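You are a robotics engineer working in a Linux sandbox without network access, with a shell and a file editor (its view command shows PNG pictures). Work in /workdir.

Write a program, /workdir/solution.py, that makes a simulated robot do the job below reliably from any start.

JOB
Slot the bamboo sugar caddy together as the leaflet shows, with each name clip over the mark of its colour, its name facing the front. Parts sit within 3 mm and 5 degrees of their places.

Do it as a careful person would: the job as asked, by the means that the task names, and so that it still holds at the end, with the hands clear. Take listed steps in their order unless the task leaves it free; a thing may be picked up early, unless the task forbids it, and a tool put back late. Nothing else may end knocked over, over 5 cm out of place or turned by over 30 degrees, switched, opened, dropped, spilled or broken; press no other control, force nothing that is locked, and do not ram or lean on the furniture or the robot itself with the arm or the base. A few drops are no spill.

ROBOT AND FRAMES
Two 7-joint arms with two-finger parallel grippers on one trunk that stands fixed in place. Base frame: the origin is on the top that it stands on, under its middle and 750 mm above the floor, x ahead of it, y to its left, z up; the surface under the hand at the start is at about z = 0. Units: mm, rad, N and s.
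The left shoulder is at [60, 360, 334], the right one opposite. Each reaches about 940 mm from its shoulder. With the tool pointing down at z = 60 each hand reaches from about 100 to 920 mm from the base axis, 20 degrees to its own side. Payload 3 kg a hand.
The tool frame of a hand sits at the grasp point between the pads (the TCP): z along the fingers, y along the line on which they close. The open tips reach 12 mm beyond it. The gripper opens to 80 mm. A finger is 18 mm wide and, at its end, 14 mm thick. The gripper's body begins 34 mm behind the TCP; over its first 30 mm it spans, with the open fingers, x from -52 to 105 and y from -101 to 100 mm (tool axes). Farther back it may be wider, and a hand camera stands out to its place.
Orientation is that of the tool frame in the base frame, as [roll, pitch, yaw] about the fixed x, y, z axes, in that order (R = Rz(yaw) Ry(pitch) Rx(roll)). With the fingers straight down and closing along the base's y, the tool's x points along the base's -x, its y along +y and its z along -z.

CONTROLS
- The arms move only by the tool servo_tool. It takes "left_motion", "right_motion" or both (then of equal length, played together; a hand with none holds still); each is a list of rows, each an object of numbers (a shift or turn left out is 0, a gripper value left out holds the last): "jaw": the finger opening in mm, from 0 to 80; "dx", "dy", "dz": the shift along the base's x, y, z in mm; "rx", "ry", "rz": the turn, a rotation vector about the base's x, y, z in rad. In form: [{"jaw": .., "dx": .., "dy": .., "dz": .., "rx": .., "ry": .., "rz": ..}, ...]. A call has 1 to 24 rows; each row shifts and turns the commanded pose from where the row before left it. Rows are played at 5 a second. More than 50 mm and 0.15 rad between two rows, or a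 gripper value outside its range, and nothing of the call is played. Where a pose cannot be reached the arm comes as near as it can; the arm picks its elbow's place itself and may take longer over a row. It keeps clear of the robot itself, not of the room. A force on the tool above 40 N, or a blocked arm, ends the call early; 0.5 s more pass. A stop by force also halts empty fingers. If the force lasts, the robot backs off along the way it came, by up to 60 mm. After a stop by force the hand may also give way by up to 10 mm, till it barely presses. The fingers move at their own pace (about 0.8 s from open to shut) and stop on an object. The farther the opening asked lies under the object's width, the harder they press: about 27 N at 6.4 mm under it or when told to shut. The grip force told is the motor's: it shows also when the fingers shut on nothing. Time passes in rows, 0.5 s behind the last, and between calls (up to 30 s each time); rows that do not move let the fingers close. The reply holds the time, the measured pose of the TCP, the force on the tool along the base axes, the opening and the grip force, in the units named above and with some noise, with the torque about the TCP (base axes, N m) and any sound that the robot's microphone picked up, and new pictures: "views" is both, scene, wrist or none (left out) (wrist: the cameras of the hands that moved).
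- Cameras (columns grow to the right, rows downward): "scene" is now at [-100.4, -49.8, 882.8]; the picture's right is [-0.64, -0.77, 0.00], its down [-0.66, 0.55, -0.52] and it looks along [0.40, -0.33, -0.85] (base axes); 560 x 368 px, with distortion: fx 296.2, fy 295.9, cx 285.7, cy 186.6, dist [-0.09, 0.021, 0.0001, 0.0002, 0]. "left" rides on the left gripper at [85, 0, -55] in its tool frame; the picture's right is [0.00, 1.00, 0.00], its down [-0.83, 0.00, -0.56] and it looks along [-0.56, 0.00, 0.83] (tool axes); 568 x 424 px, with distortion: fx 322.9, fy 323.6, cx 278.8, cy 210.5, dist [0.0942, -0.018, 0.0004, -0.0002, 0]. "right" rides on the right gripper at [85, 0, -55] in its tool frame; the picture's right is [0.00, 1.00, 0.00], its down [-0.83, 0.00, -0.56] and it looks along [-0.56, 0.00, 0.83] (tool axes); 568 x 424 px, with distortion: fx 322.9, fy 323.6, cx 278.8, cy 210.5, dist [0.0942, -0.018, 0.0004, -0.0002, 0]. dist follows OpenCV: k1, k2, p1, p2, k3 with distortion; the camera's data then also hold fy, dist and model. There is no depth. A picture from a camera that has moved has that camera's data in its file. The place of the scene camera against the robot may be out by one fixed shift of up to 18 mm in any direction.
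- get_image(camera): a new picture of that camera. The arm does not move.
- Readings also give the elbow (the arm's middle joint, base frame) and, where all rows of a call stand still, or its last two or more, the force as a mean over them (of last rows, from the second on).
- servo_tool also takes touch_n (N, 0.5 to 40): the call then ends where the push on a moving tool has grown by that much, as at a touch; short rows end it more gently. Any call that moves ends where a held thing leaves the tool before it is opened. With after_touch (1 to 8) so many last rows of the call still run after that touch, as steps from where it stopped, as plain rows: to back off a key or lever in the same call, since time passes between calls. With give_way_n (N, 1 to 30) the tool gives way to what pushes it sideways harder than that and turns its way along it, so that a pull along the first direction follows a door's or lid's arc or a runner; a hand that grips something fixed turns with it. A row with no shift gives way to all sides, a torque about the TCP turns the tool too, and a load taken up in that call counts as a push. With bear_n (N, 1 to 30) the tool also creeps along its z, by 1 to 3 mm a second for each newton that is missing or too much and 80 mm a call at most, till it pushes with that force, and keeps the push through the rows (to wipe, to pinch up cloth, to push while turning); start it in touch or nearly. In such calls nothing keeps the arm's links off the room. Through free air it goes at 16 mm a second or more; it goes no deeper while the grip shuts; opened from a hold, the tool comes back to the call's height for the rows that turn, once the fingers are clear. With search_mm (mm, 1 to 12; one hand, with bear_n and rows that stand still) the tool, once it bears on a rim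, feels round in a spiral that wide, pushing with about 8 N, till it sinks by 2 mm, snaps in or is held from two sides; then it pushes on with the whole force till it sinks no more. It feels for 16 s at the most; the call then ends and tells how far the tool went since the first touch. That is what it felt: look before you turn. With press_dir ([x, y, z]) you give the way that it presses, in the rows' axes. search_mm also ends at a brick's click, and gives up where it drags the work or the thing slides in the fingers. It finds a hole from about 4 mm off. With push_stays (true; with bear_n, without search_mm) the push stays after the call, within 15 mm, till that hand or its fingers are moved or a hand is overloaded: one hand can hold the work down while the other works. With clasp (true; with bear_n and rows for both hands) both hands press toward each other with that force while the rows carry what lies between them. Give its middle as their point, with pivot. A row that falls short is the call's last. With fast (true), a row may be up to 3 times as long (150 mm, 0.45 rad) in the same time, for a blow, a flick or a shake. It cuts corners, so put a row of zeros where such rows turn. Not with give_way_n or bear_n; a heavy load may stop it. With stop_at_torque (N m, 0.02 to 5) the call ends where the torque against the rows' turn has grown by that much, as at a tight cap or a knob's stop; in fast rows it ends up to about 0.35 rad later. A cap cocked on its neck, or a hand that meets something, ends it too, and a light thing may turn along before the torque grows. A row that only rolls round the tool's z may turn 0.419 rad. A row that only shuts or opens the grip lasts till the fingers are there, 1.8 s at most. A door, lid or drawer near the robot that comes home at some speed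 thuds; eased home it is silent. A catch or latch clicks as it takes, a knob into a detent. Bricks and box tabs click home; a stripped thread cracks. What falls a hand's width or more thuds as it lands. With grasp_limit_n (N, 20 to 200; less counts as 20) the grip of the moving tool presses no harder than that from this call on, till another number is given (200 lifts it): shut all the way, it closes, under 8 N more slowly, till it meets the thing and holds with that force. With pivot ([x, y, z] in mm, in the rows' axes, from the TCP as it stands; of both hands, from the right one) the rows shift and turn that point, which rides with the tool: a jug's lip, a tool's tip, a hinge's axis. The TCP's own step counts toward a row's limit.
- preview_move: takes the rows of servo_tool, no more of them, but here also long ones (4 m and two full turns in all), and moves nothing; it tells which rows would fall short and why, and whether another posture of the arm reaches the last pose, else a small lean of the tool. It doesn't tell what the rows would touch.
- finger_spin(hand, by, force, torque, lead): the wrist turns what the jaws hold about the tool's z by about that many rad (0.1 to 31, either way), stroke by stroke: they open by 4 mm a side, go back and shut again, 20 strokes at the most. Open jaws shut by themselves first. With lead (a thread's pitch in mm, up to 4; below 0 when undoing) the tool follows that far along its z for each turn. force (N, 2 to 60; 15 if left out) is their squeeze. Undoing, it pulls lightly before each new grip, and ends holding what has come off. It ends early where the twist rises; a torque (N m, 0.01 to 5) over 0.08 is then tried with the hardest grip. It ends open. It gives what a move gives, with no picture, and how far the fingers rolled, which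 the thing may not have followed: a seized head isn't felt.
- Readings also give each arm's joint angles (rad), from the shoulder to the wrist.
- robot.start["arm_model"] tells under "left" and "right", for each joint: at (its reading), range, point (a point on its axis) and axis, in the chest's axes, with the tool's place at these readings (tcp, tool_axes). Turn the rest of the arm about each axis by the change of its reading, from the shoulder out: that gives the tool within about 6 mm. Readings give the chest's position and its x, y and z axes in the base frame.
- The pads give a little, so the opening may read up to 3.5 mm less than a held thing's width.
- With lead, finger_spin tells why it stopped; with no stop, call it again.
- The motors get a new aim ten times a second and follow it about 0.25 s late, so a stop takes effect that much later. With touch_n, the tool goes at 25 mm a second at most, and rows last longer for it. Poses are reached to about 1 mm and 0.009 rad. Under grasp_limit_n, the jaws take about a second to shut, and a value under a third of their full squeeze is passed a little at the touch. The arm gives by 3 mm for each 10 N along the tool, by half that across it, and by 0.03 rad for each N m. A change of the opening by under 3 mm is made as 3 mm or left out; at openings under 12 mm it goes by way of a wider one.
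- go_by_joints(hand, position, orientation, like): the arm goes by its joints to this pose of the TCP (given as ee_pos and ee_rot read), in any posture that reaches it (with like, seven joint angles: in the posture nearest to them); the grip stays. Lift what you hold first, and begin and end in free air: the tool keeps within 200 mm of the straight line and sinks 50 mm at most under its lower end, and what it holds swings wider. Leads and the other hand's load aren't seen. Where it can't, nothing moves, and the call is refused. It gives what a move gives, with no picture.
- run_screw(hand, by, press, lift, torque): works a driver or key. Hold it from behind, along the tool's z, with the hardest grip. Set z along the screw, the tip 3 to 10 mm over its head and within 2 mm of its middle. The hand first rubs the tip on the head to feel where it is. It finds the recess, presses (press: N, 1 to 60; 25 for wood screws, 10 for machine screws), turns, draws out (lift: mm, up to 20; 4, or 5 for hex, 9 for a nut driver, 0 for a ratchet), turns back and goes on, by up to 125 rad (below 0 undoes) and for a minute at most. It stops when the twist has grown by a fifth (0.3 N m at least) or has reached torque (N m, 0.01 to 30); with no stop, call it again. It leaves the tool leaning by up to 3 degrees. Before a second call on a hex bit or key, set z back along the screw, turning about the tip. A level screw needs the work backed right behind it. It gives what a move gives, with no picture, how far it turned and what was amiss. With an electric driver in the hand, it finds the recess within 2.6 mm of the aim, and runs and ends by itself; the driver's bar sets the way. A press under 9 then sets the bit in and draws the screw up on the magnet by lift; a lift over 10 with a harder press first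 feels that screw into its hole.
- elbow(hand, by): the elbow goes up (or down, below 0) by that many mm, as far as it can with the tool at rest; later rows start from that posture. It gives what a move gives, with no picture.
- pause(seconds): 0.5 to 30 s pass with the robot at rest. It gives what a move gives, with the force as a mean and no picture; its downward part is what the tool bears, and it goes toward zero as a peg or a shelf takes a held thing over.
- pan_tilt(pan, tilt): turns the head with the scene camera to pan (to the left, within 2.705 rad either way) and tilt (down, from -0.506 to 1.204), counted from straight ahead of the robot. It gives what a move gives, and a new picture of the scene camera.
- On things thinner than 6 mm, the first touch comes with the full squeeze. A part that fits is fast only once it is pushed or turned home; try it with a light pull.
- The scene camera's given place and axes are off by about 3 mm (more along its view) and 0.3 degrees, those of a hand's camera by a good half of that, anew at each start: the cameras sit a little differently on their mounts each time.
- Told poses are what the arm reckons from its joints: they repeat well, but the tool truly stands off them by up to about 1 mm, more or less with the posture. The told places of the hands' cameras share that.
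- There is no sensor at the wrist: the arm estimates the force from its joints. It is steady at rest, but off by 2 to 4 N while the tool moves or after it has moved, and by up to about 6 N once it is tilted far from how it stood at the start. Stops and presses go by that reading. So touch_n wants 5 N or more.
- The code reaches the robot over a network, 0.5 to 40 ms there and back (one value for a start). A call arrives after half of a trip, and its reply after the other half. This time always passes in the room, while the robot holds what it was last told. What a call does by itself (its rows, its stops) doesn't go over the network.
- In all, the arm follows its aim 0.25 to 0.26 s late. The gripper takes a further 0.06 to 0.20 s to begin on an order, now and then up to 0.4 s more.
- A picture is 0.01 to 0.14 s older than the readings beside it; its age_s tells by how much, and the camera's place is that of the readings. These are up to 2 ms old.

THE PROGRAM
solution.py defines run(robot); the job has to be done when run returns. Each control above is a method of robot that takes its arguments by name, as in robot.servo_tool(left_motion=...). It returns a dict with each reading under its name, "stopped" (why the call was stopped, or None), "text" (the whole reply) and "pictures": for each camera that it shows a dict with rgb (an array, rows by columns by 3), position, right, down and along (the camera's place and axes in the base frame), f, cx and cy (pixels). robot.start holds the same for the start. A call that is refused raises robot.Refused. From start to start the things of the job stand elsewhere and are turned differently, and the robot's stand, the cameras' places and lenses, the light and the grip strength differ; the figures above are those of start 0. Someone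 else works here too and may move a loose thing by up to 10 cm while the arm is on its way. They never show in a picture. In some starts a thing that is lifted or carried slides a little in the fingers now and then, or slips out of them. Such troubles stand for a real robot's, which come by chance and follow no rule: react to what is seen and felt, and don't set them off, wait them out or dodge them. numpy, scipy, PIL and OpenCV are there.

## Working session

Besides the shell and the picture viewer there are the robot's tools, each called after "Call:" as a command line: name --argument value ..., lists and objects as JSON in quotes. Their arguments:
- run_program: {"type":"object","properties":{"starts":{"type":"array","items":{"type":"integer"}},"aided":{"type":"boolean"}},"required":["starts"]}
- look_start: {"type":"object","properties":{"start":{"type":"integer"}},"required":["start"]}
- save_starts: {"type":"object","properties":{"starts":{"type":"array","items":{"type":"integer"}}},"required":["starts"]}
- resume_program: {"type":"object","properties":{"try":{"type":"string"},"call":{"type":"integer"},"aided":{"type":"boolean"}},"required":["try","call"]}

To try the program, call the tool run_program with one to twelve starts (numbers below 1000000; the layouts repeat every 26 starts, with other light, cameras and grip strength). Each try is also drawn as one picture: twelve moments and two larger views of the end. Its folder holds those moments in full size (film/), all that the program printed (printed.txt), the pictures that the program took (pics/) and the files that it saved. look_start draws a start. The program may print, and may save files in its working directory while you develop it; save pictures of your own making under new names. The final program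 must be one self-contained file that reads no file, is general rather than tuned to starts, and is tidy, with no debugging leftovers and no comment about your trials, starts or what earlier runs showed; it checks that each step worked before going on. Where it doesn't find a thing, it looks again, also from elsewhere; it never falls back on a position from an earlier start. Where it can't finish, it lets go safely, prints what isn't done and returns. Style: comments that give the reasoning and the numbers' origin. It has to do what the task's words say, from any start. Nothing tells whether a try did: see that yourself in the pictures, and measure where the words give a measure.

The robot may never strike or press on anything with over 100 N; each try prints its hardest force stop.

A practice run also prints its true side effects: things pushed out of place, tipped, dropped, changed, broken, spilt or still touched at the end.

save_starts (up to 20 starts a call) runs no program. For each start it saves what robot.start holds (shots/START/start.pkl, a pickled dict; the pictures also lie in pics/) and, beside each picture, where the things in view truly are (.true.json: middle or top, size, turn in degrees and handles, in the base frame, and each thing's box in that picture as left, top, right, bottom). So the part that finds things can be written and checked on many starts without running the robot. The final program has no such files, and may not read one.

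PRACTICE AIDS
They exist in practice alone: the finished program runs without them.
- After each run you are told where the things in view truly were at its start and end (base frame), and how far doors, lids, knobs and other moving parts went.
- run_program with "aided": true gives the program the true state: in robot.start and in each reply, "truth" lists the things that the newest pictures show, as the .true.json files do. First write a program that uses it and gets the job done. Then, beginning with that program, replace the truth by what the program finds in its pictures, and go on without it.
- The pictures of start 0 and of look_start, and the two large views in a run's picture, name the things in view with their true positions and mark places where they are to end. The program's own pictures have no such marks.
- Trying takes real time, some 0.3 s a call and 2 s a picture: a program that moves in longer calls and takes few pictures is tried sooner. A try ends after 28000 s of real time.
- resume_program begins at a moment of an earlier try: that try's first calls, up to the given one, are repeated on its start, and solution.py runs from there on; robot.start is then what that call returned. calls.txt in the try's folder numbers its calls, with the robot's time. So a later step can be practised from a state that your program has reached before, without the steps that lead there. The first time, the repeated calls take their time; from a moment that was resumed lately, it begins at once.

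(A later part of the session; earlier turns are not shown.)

View /workdir/pics/sc0.png

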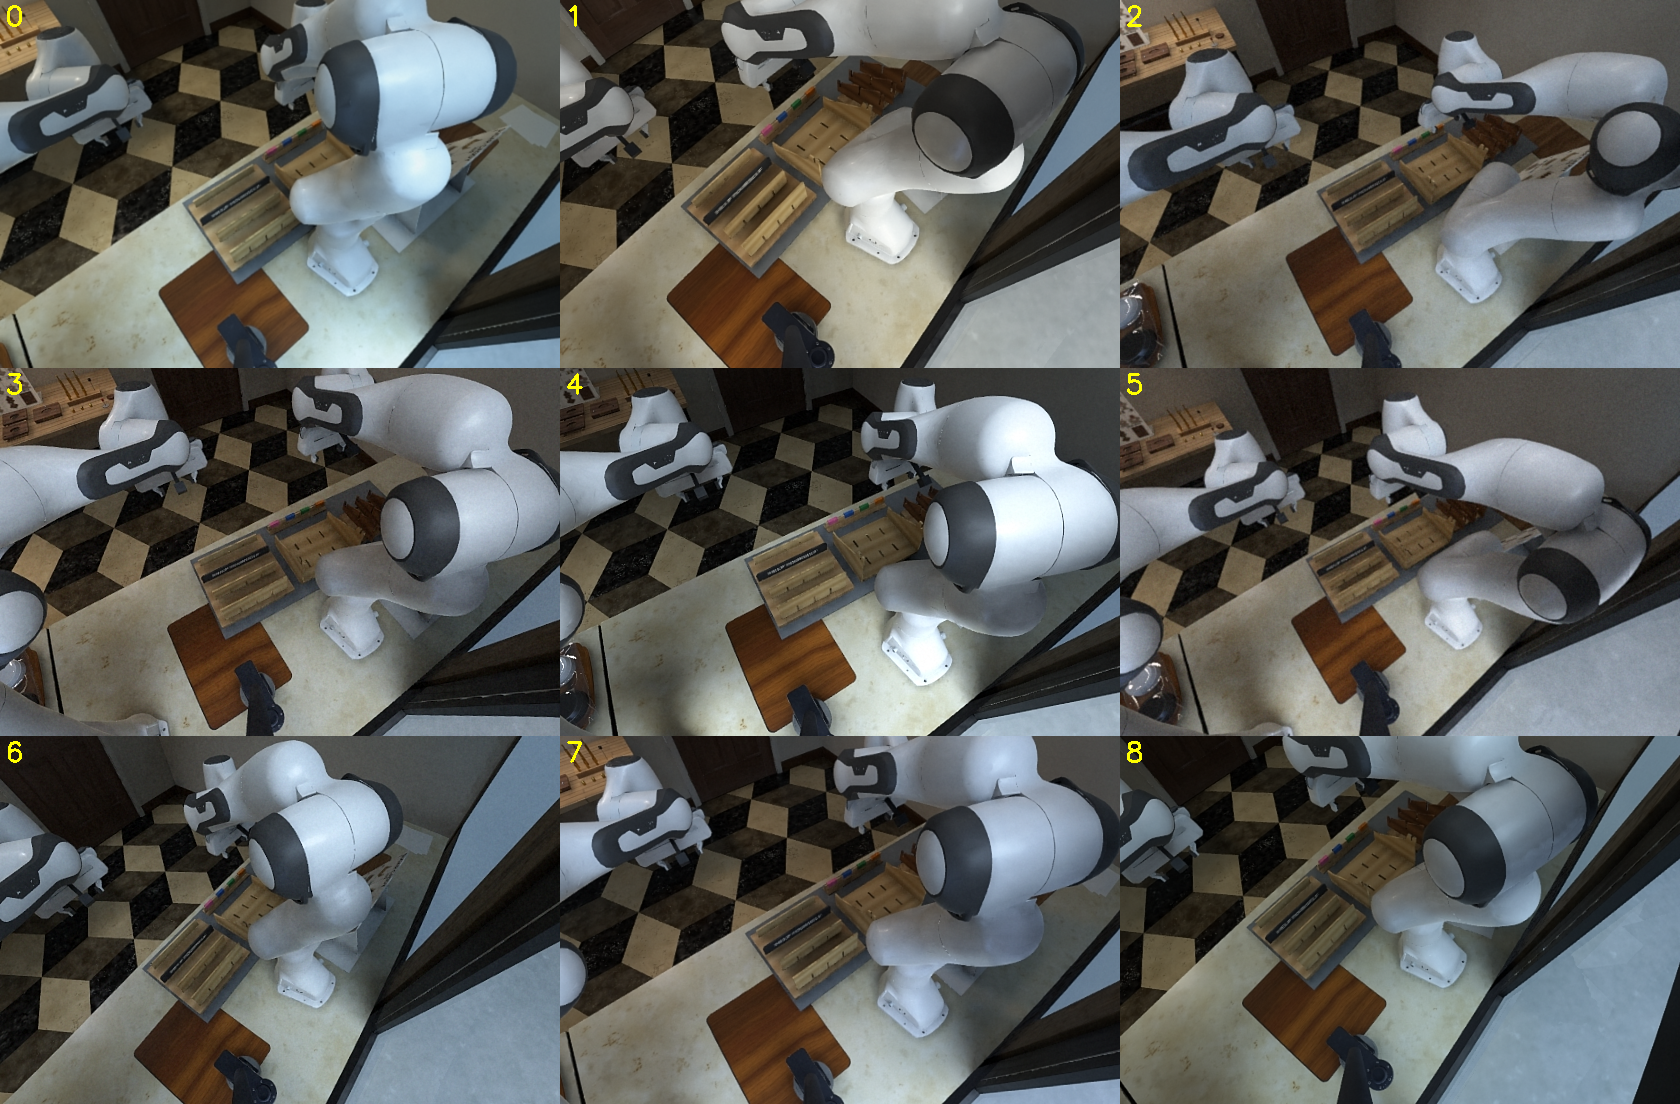

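View /workdir/pics/sc1.png

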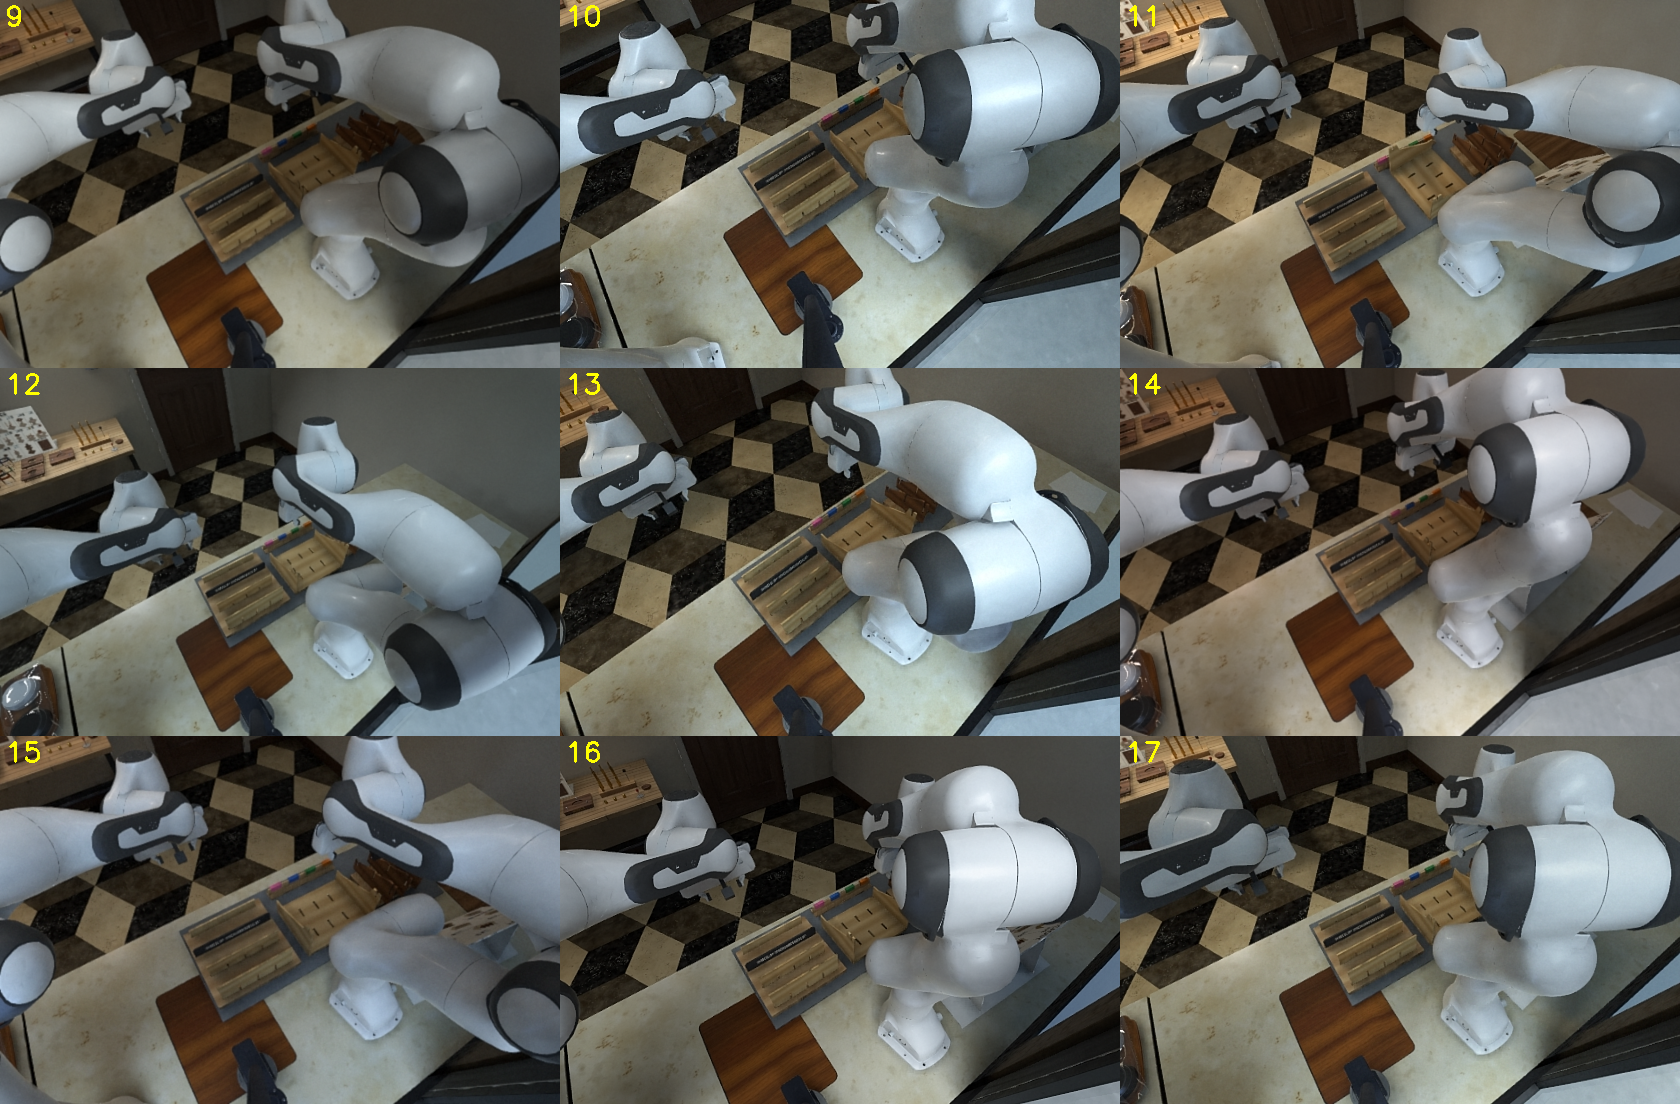

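View /workdir/pics/rt1.png

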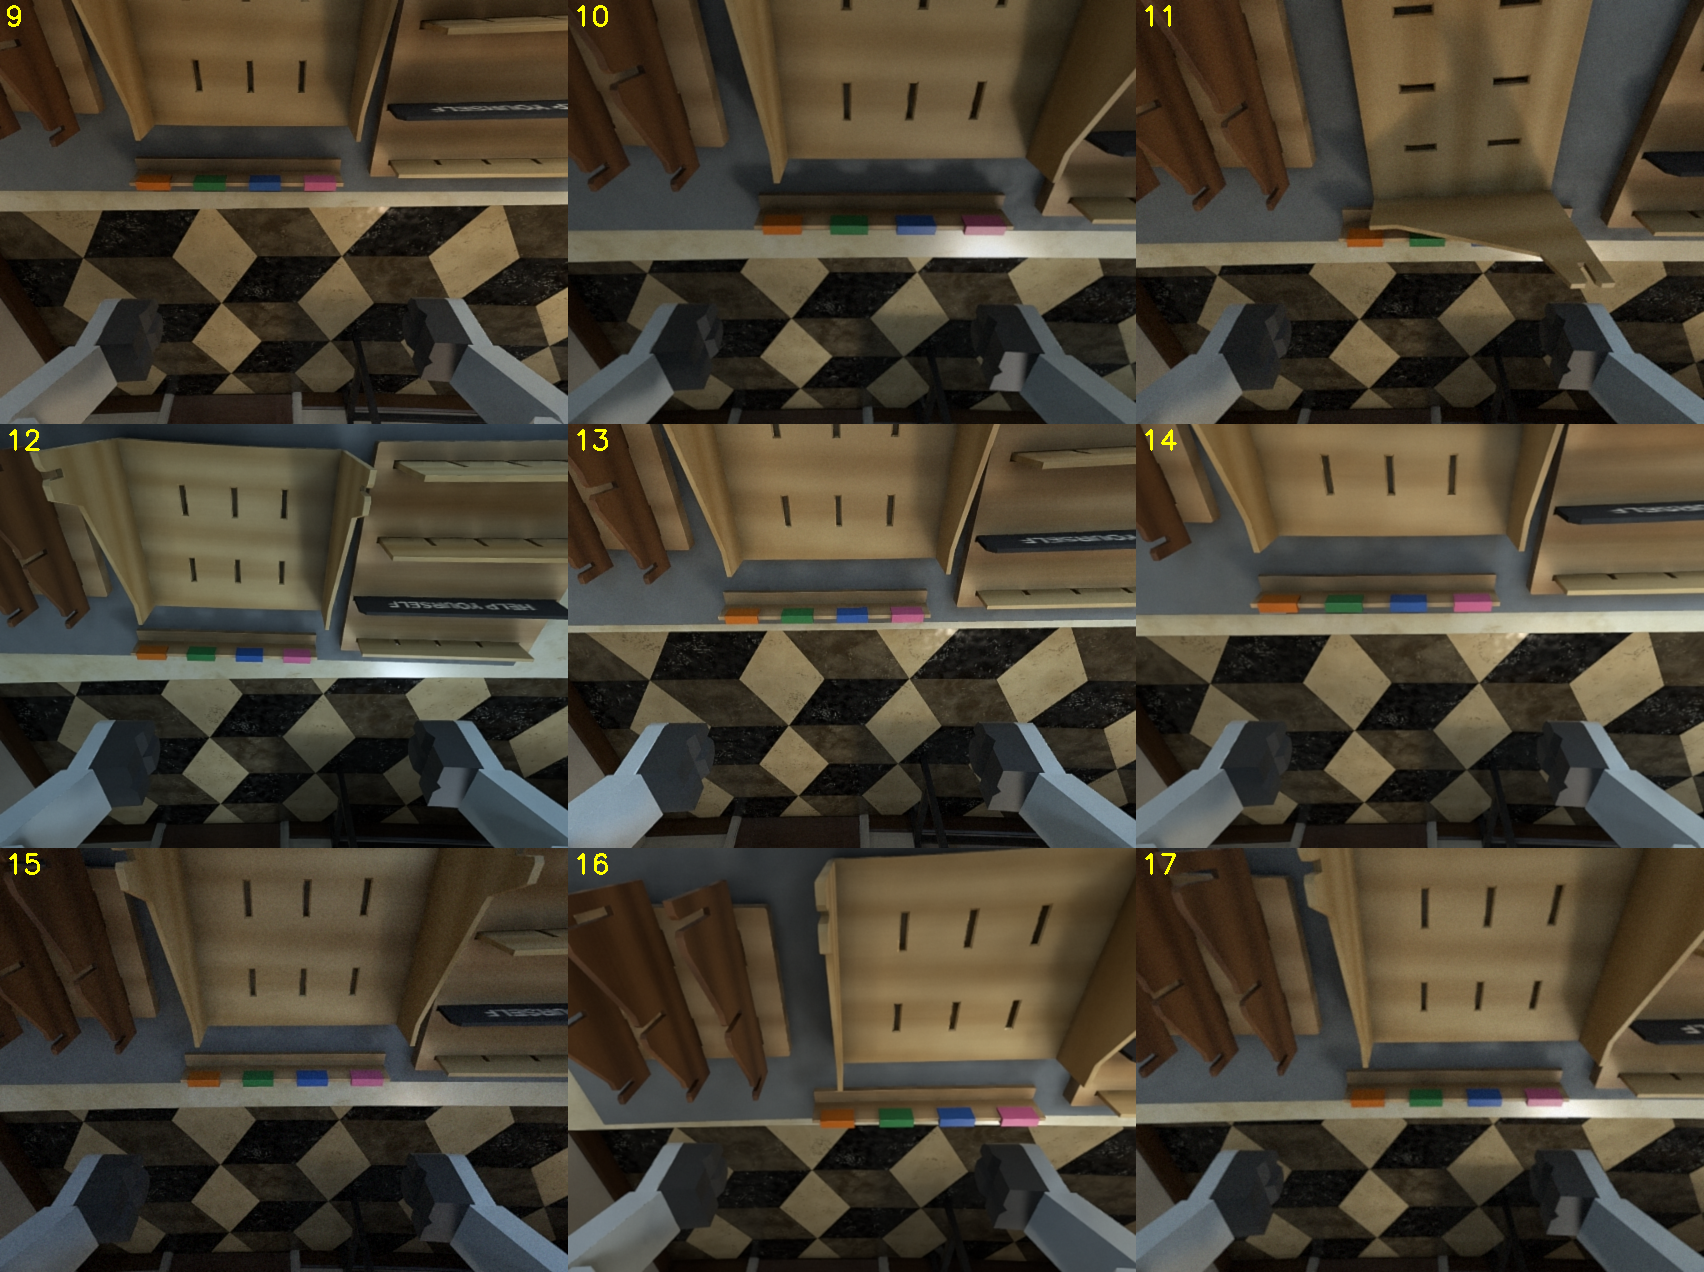

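```bash
cd /workdir; cat > explib.py <<'E'
import numpy as np, math, pickle, os
from scipy.spatial.transform import Rotation as Rot
def rpy(r): return Rot.from_euler('xyz', r).as_matrix()
DOWN=np.array([[-1.,0,0],[0,1,0],[0,0,-1]])
def Rz(a): return Rot.from_euler('z',a).as_matrix()
def Ry(a): return Rot.from_euler('y',a).as_matrix()
def Rx(a): return Rot.from_euler('x',a).as_matrix()
def down(yaw_deg, pitch_deg=0): return Rz(math.radians(yaw_deg))@Ry(math.radians(pitch_deg))@DOWN
class Arm:
    def __init__(s, robot, side):
        s.r=robot; s.side=side; s.last=robot.start; s.n=0
        s.shots=[]
    @property
    def p(s): return np.array(s.last[s.side+'_ee_pos'],float)
    @property
    def R(s): return rpy(s.last[s.side+'_ee_rot'])
    def rows(s,p,R,jaw=None,step=45,via=None):
        d=np.array(p,float)-s.p
        rv=Rot.from_matrix(R@s.R.T).as_rotvec() if R is not None else np.zeros(3)
        n=max(1,int(math.ceil(max(np.linalg.norm(d)/step,np.linalg.norm(rv)/0.14))))
        row=dict(dx=d[0]/n,dy=d[1]/n,dz=d[2]/n,rx=rv[0]/n,ry=rv[1]/n,rz=rv[2]/n)
        row={k:float(v) for k,v in row.items()}
        if jaw is not None: row['jaw']=float(jaw)
        return [dict(row) for _ in range(n)]
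    def go(s,p,R=None,jaw=None,step=45,**kw):
        rows=s.rows(p,R,jaw,step)
        for i in range(0,len(rows),24):
            s.last=s.r.servo_tool(**{s.side+'_motion':rows[i:i+24]},**kw)
            if s.last['stopped']: print('STOP',s.last['stopped']); break
        print('go',np.round(p,1),'->',s.p,'q',s.last[s.side+'_joint angles'],'F',s.last[s.side+'_contact_force'],'t',s.last['t'])
        return s.last
    def shot(s,name,cam=None):
        cam=cam or s.side
        r=s.r.get_image(camera=cam)
        pic=r['pictures'][cam]
        pickle.dump(dict(pic=pic,truth=r.get('truth'),p=s.p,R=s.R),open(name+'.pkl','wb'))
        from PIL import Image
        Image.fromarray(pic['rgb']).save(name+'.png')
        return r
E
cat > solution.py <<'E'
import sys; sys.path.insert(0,'/workdir')
from explib import *
def run(robot):
    print(os.getcwd())
    a=Arm(robot,'right')
    a.go([330,-520,380],down(0)); r=a.shot('a0'); print(r.keys()); print(r['text']); print(r.get('truth'))
    a.go([330,-640,380],down(-90))
    a.shot('a1')
    a.go([330,-640,380],down(-170))
    a.shot('a2')
    a.go([260,-680,330],down(-175,-25))
    a.shot('a3')
    a.go([220,-600,270],down(-175,-25))
    a.shot('a4')
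    a.go([220,-770,270],down(-175,-25))
    a.shot('a5')
E
```

```text
(no output)
```

Call:
run_program --starts '[2]' --aided true

```text
start 2: the program ran to its end; ended at 13 s after 12 calls; force stops 0; side effects: none; picture: runs/004_start2/film.png
truly, at the start (base frame, mm): caddy base middle [361.0, -514.0, 84.0], turned 91.0 degrees; stepped fin middle [374.0, -849.0, 71.0], turned -179.0 degrees; stepped fin middle [374.0, -784.0, 71.0], turned -179.0 degrees; stepped fin middle [373.0, -719.0, 71.0], turned -179.0 degrees; low cross wall middle [503.0, -223.0, 38.0], turned 91.0 degrees; middle cross wall middle [353.0, -224.0, 51.0], turned 91.0 degrees; high cross wall middle [273.0, -225.0, 63.0], turned 91.0 degrees; header sign middle [433.0, -224.0, 40.0], turned 91.0 degrees; name clip middle [526.0, -498.0, 39.0], turned 91.0 degrees; name clip middle [527.0, -638.0, 39.0], turned 91.0 degrees; name clip middle [525.0, -428.0, 39.0], turned 91.0 degrees; name clip middle [526.0, -568.0, 39.0], turned 91.0 degrees; long grey board middle [391.0, -514.0, 4.0], turned 91.0 degrees; clip rail middle [526.0, -533.0, 28.0], turned 91.0 degrees; fin holder middle [374.0, -784.0, 17.0], turned 91.0 degrees; leaflet middle [81.0, -683.0, 133.0], turned 91.0 degrees
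truly, at the end (base frame, mm): caddy base middle [361.0, -514.0, 84.0], turned 91.0 degrees; stepped fin middle [374.0, -849.0, 71.0], turned -179.0 degrees; stepped fin middle [374.0, -784.0, 71.0], turned -179.0 degrees; stepped fin middle [373.0, -719.0, 71.0], turned -179.0 degrees; low cross wall middle [503.0, -223.0, 38.0], turned 91.0 degrees; middle cross wall middle [353.0, -224.0, 51.0], turned 91.0 degrees; high cross wall middle [273.0, -225.0, 63.0], turned 91.0 degrees; header sign middle [433.0, -224.0, 40.0], turned 91.0 degrees; name clip middle [526.0, -498.0, 39.0], turned 91.0 degrees; name clip middle [525.0, -428.0, 39.0], turned 91.0 degrees; leaflet middle [69.0, -681.0, 133.0], turned 94.0 degrees; fin holder middle [374.0, -784.0, 17.0], turned 91.0 degrees; wall holder middle [388.0, -224.0, 17.0], turned 91.0 degrees; long grey board middle [391.0, -514.0, 4.0], turned 91.0 degrees
5.0, 111.0], 'yaw': -179.0, 'tilt': 0, 'foot_top_z': [15.0, 126.0]}, {'name': 'stepped fin', 'centre': [373.0, -719.0, 71.0], 'size': [190.0, 5.0, 111.0], 'yaw': -179.0, 'tilt': 0, 'foot_top_z': [15.0, 126.0]}, {'name': 'low cross wall', 'centre': [503.0, -223.0, 38.0], 'size': [230.0, 5.0, 50.0], 'yaw': 91.0, 'tilt': 0, 'foot_top_z': [13.0, 63.0]}, {'name': 'middle cross wall', 'centre': [353.0, -224.0, 51.0], 'size': [230.0, 5.0, 75.0], 'yaw': 91.0, 'tilt': 0, 'foot_top_z': [13.0, 88.0]}, {'name': 'high cross wall', 'centre': [273.0, -225.0, 63.0], 'size': [230.0, 5.0, 100.0], 'yaw': 91.0, 'tilt': 0, 'foot_top_z': [13.0, 113.0]}, {'name': 'header sign', 'centre': [433.0, -224.0, 40.0], 'size': [262.0, 5.0, 54.0], 'yaw': 91.0, 'tilt': 0, 'foot_top_z': [13.0, 67.0]}, {'name': 'name clip', 'centre': [526.0, -498.0, 39.0], 'size': [40.0, 12.0, 29.0], 'yaw': 91.0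, 'tilt': 0, 'foot_top_z': [24.0, 53.0]}, {'name': 'name clip', 'centre': [527.0, -638.0, 39.0], 'size': [40.0, 12.0, 29.0], 'yaw': 91.0, 'tilt': 0, 'foot_top_z': [24.0, 53.0]}, {'name': 'name clip', 'centre': [525.0, -428.0, 39.0], 'size': [40.0, 12.0, 29.0], 'yaw': 91.0, 'tilt': 0, 'foot_top_z': [24.0, 53.0]}, {'name': 'name clip', 'centre': [526.0, -568.0, 39.0], 'size': [40.0, 12.0, 29.0], 'yaw': 91.0, 'tilt': 0, 'foot_top_z': [24.0, 53.0]}, {'name': 'long grey board', 'centre': [391.0, -514.0, 4.0], 'size': [870.0, 340.0, 8.0], 'yaw': 91.0, 'tilt': 0, 'foot_top_z': [0.0, 8.0]}, {'name': 'clip rail', 'centre': [526.0, -533.0, 28.0], 'size': [270.0, 40.0, 40.0], 'yaw': 91.0, 'tilt': 0, 'foot_top_z': [8.0, 48.0]}, {'name': 'wall holder', 'centre': [388.0, -224.0, 17.0], 'size': [274.0, 270.0, 18.0], 'yaw': 91.0, 'tilt': 0, 'foot_top_z': [8.0, 26.0]}, {'name': 'leaflet', 'centre': [81.0, -683.0, 133.0], 'size': [420.0, 193.0, 265.0], 'yaw': 91.0, 'tilt': 0, 'foot_top_z': [0.0, 265.0]}]
go [ 330 -640  380] -> [ 329.8 -639.8  379.9] q [-0.108, -0.644, -0.588, 2.452, -0.354, 1.265, 1.086] F [1.8, 0.1, -1.5] t 5.4
go [ 330 -640  380] -> [ 330.3 -640.2  378.7] q [-1.021, -0.532, 0.188, 2.464, 0.101, 1.206, 2.073] F [2.0, -0.1, -0.7] t 8.2
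go [ 260 -680  330] -> [ 259.6 -679.4  330.4] q [-1.625, -0.494, 0.71, 2.456, -0.068, 1.285, 2.068] F [1.1, 1.2, 0.4] t 9.7
go [ 220 -600  270] -> [ 219.9 -599.9  270.1] q [-1.662, -0.88, 0.888, 2.78, 0.255, 1.225, 1.88] F [1.3, 0.4, -0.1] t 11.1
go [ 220 -770  270] -> [ 219.9 -770.1  270.4] q [-2.337, -0.456, 1.234, 2.409, 0.019, 1.037, 1.876] F [0.8, 1.3, -0.4] t 12.8
```

```bash
cd /workdir/runs/004_start2; ls . film pics; head -c 2500 printed.txt; cat calls.txt; python3 -c "
import cv2,numpy as np
ims=[cv2.imread(f'a{i}.png') for i in range(6)]
cv2.imwrite('/workdir/pics/m.png',np.vstack([np.hstack(ims[:3]),np.hstack(ims[3:])]))"
```

```text
.:
a0.pkl
a0.png
a1.pkl
a1.png
a2.pkl
a2.png
a3.pkl
a3.png
a4.pkl
a4.png
a5.pkl
a5.png
calls.txt
film
film.png
pics
printed.txt
solution.py

film:
00_0s.png
01_0s.png
02_5s.png
03_5s.png
04_5s.png
05_5s.png
06_11s.png
07_11s.png
08_11s.png
09_11s.png
10_13s.png
11_13s.png

pics:
000_left.json
000_left.png
000_right.json
000_right.png
000_scene.json
000_scene.png
002_right.json
002_right.png
005_right.json
005_right.png
007_right.json
007_right.png
009_right.json
009_right.png
012_right.json
012_right.png
014_right.json
014_right.png
/workdir/runs/004_start2
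STOP stopped in row 3 (right hand): the arm was blocked (forearm on something outside); the commanded pose is now the measured one
go [ 330 -520  380] -> [ 359.2 -517.7  332.6] q [0.295, -0.869, -0.682, 2.663, -0.536, 1.262, -0.016] F [0.7, -0.3, -0.1] t 2.3
dict_keys(['stopped', 'text', 'taken', 'truth', 'pictures'])
taken
[{'name': 'caddy base', 'centre': [361.0, -514.0, 84.0], 'size': [242.0, 194.0, 151.0], 'yaw': 91.0, 'tilt': 0, 'foot_top_z': [8.0, 159.0]}, {'name': 'stepped fin', 'centre': [374.0, -849.0, 71.0], 'size': [190.0, 5.0, 111.0], 'yaw': -179.0, 'tilt': 0, 'foot_top_z': [15.0, 126.0]}, {'name': 'stepped fin', 'centre': [374.0, -784.0, 71.0], 'size': [190.0, 5.0, 111.0], 'yaw': -179.0, 'tilt': 0, 'foot_top_z': [15.0, 126.0]}, {'name': 'stepped fin', 'centre': [373.0, -719.0, 71.0], 'size': [190.0, 5.0, 111.0], 'yaw': -179.0, 'tilt': 0, 'foot_top_z': [15.0, 126.0]}, {'name': 'low cross wall', 'centre': [503.0, -223.0, 38.0], 'size': [230.0, 5.0, 50.0], 'yaw': 91.0, 'tilt': 0, 'foot_top_z': [13.0, 63.0]}, {'name': 'middle cross wall', 'centre': [353.0, -224.0, 51.0], 'size': [230.0, 5.0, 75.0], 'yaw': 91.0, 'tilt': 0, 'foot_top_z': [13.0, 88.0]}, {'name': 'high cross wall', 'centre': [273.0, -225.0, 63.0], 'size': [230.0, 5.0, 100.0], 'yaw': 91.0, 'tilt': 0, 'foot_top_z': [13.0, 113.0]}, {'name': 'header sign', 'centre': [433.0, -224.0, 40.0], 'size': [262.0, 5.0, 54.0], 'yaw': 91.0, 'tilt': 0, 'foot_top_z': [13.0, 67.0]}, {'name': 'name clip', 'centre': [526.0, -498.0, 39.0], 'size': [40.0, 12.0, 29.0], 'yaw': 91.0, 'tilt': 0, 'foot_top_z': [24.0, 53.0]}, {'name': 'name clip', 'centre': [527.0, -638.0, 39.0], 'size': [40.0, 12.0, 29.0], 'yaw': 91.0, 'tilt': 0, 'foot_top_z': [24.0, 53.0]}, {'name': 'name clip', 'centre': [525.0, -428.0, 39.0], 'size': [40.0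, 12.0, 29.0], 'yaw': 91.0, 'tilt': 0, 'foot_top_z': [24.0, 53.0]}, {'name': 'name clip', 'centre': [526.0, -568.0, 39.0], 'size': [40.0, 12.0, 29.0], 'yaw': 91.0, 'tilt': 0, 'foot_top_z': [24.0, 53.0]}, {'name': 'long grey board', 'centre': [391.0, -514.0, 4.0], 'size': [870.0, 340.0, 8.0], 'yaw': 91.0, 'tilt': 0, 'foot_top_z': [0.0, 8.0]}, {'name': 'clip rail', 'centre': [526.0, -533.0, 28.0], 'size': [270.0, 40.0, 40.0], 'yaw': 91.0, 'tilt': 0, 'foot_top_z': [8.0, 48.0]}, {'name': 'wall holder', 'centre': [388.0, -224.0, 17.0], 'size': [274.0, 270.0, 18.0], 'yaw': 91.0, 'tilt': 0, 'foot_top_z': [8.0, 26.0]}, {'name': 'leaflet', 'centre': [81.0, -683.0, 133.0], 'si1 2.3 s servo_tool
2 2.3 s get_image
3 5.4 s servo_tool
4 5.4 s get_image
5 8.2 s servo_tool
6 8.2 s get_image
7 9.7 s servo_tool
8 9.7 s get_image
9 11.1 s servo_tool
10 11.1 s get_image
11 12.8 s servo_tool
12 12.8 s get_image
```

View /workdir/pics/m.png

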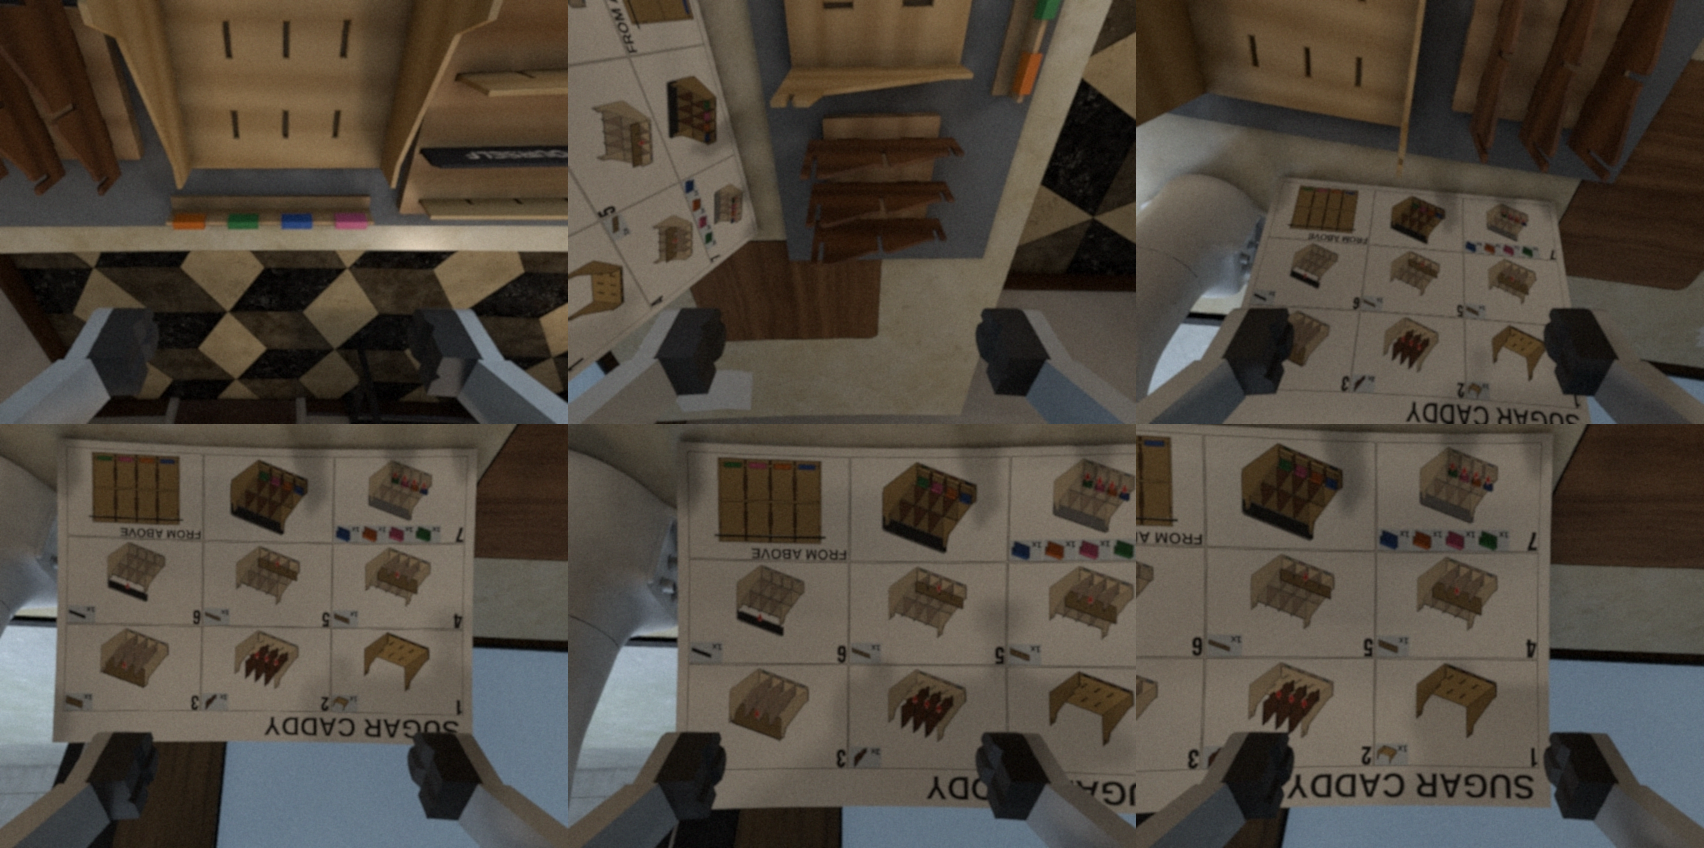

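View /workdir/runs/004_start2/film.png

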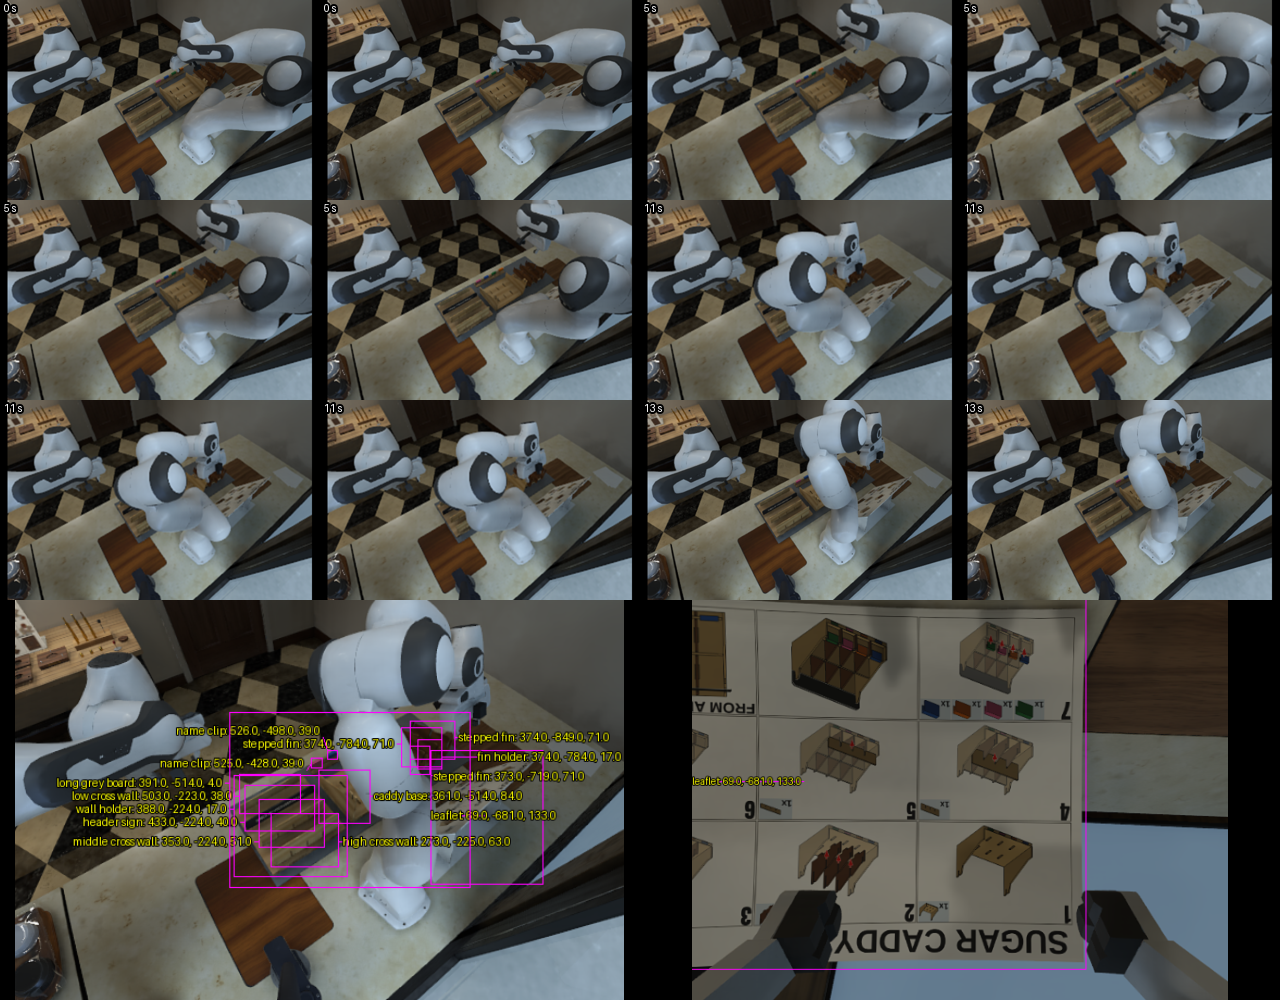

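```bash
cd /workdir; cat > vis.py <<'E'
import numpy as np, cv2, pickle, json
def load(f):
    d=pickle.load(open(f,'rb')); return d
def KD(p): return np.array([[p['f'],0,p['cx']],[0,p.get('fy',p['f']),p['cy']],[0,0,1.]]),np.array(p['dist'],float)
def axes(p): return np.array([p['right'],p['down'],p['along']],float)
def proj(p,X):
    X=np.asarray(X,float); c=(X-np.array(p['position']))@axes(p).T
    x=c[...,0]/c[...,2]; y=c[...,1]/c[...,2]; r2=x*x+y*y
    k1,k2,p1,p2,k3=p['dist']; g=1+k1*r2+k2*r2*r2+k3*r2**3
    xd=x*g+2*p1*x*y+p2*(r2+2*x*x); yd=y*g+p1*(r2+2*y*y)+2*p2*x*y
    return np.stack([p['f']*xd+p['cx'],p['fy']*yd+p['cy']],-1)
def ray(p,uv):
    K,D=KD(p); u=cv2.undistortPointsIter(np.array(uv,float).reshape(-1,1,2),K,D,None,None,(3,30,1e-9)).reshape(-1,2)
    return np.c_[u,np.ones(len(u))]@axes(p)
def onplane(p,uv,n,d):
    r=ray(p,uv); o=np.array(p['position']); t=(d-o@n)/(r@n); return o+r*t[:,None]
def rect(p,O,U,V,w,h,s,img=None):
    u,v=np.meshgrid(np.arange(int(w*s))/s,np.arange(int(h*s))/s)
    X=np.array(O)+u[...,None]*np.array(U)+v[...,None]*np.array(V)
    m=proj(p,X).astype(np.float32)
    return cv2.remap(p['rgb'] if img is None else img,m[...,0],m[...,1],cv2.INTER_CUBIC)
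def save(f,rgb): cv2.imwrite(f,np.ascontiguousarray(rgb[...,::-1]))
E
python3 -c "
from vis import *
p=load('runs/004_start2/a3.pkl')['pic']
uv=np.array([[56,448-424],[477,449-424],[472,742-424],[53,742-424]],float)
K,D=KD(p)
obj=np.array([[420,297,0],[0,297,0],[0,0,0],[420,0,0.]])
ok,rv,tv=cv2.solvePnP(obj,uv,K,D,flags=cv2.SOLVEPNP_IPPE)
R=cv2.Rodrigues(rv)[0]; A=axes(p)
W=(obj@R.T+tv.T)@A+p['position']; print(W, proj(p,W))
"

```

```text
[[ 1.29830475e+02 -4.61946235e+02 -6.78478946e+00]
 [ 1.79077289e+02 -8.78980667e+02  3.88391403e-01]
 [ 5.37968745e+01 -8.89157552e+02  2.69495901e+02]
 [ 4.55006023e+00 -4.72123120e+02  2.62322720e+02]] [[ 64.80728711  27.33395589]
 [468.14332408  22.32823734]
 [481.85683624 321.6049301 ]
 [ 43.69470163 315.1040052 ]]
```

View /workdir/runs/004_start2/film/02_5s.png

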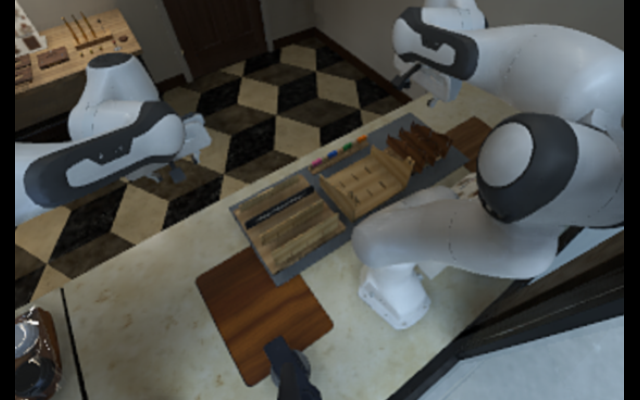

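```bash
cd /workdir; python3 -c "
from vis import *
out=[]
for n in ('a5','a4'):
    p=load(f'runs/004_start2/{n}.pkl')['pic']
    im=cv2.rotate(p['rgb'],cv2.ROTATE_180)
    im=cv2.resize(im,None,fx=2.2,fy=2.2,interpolation=cv2.INTER_CUBIC)
    im=np.clip(im*1.9,0,255).astype(np.uint8)
    out.append(im[180:])
save('pics/m.png',np.vstack(out))
"

```

```text
(no output)
```

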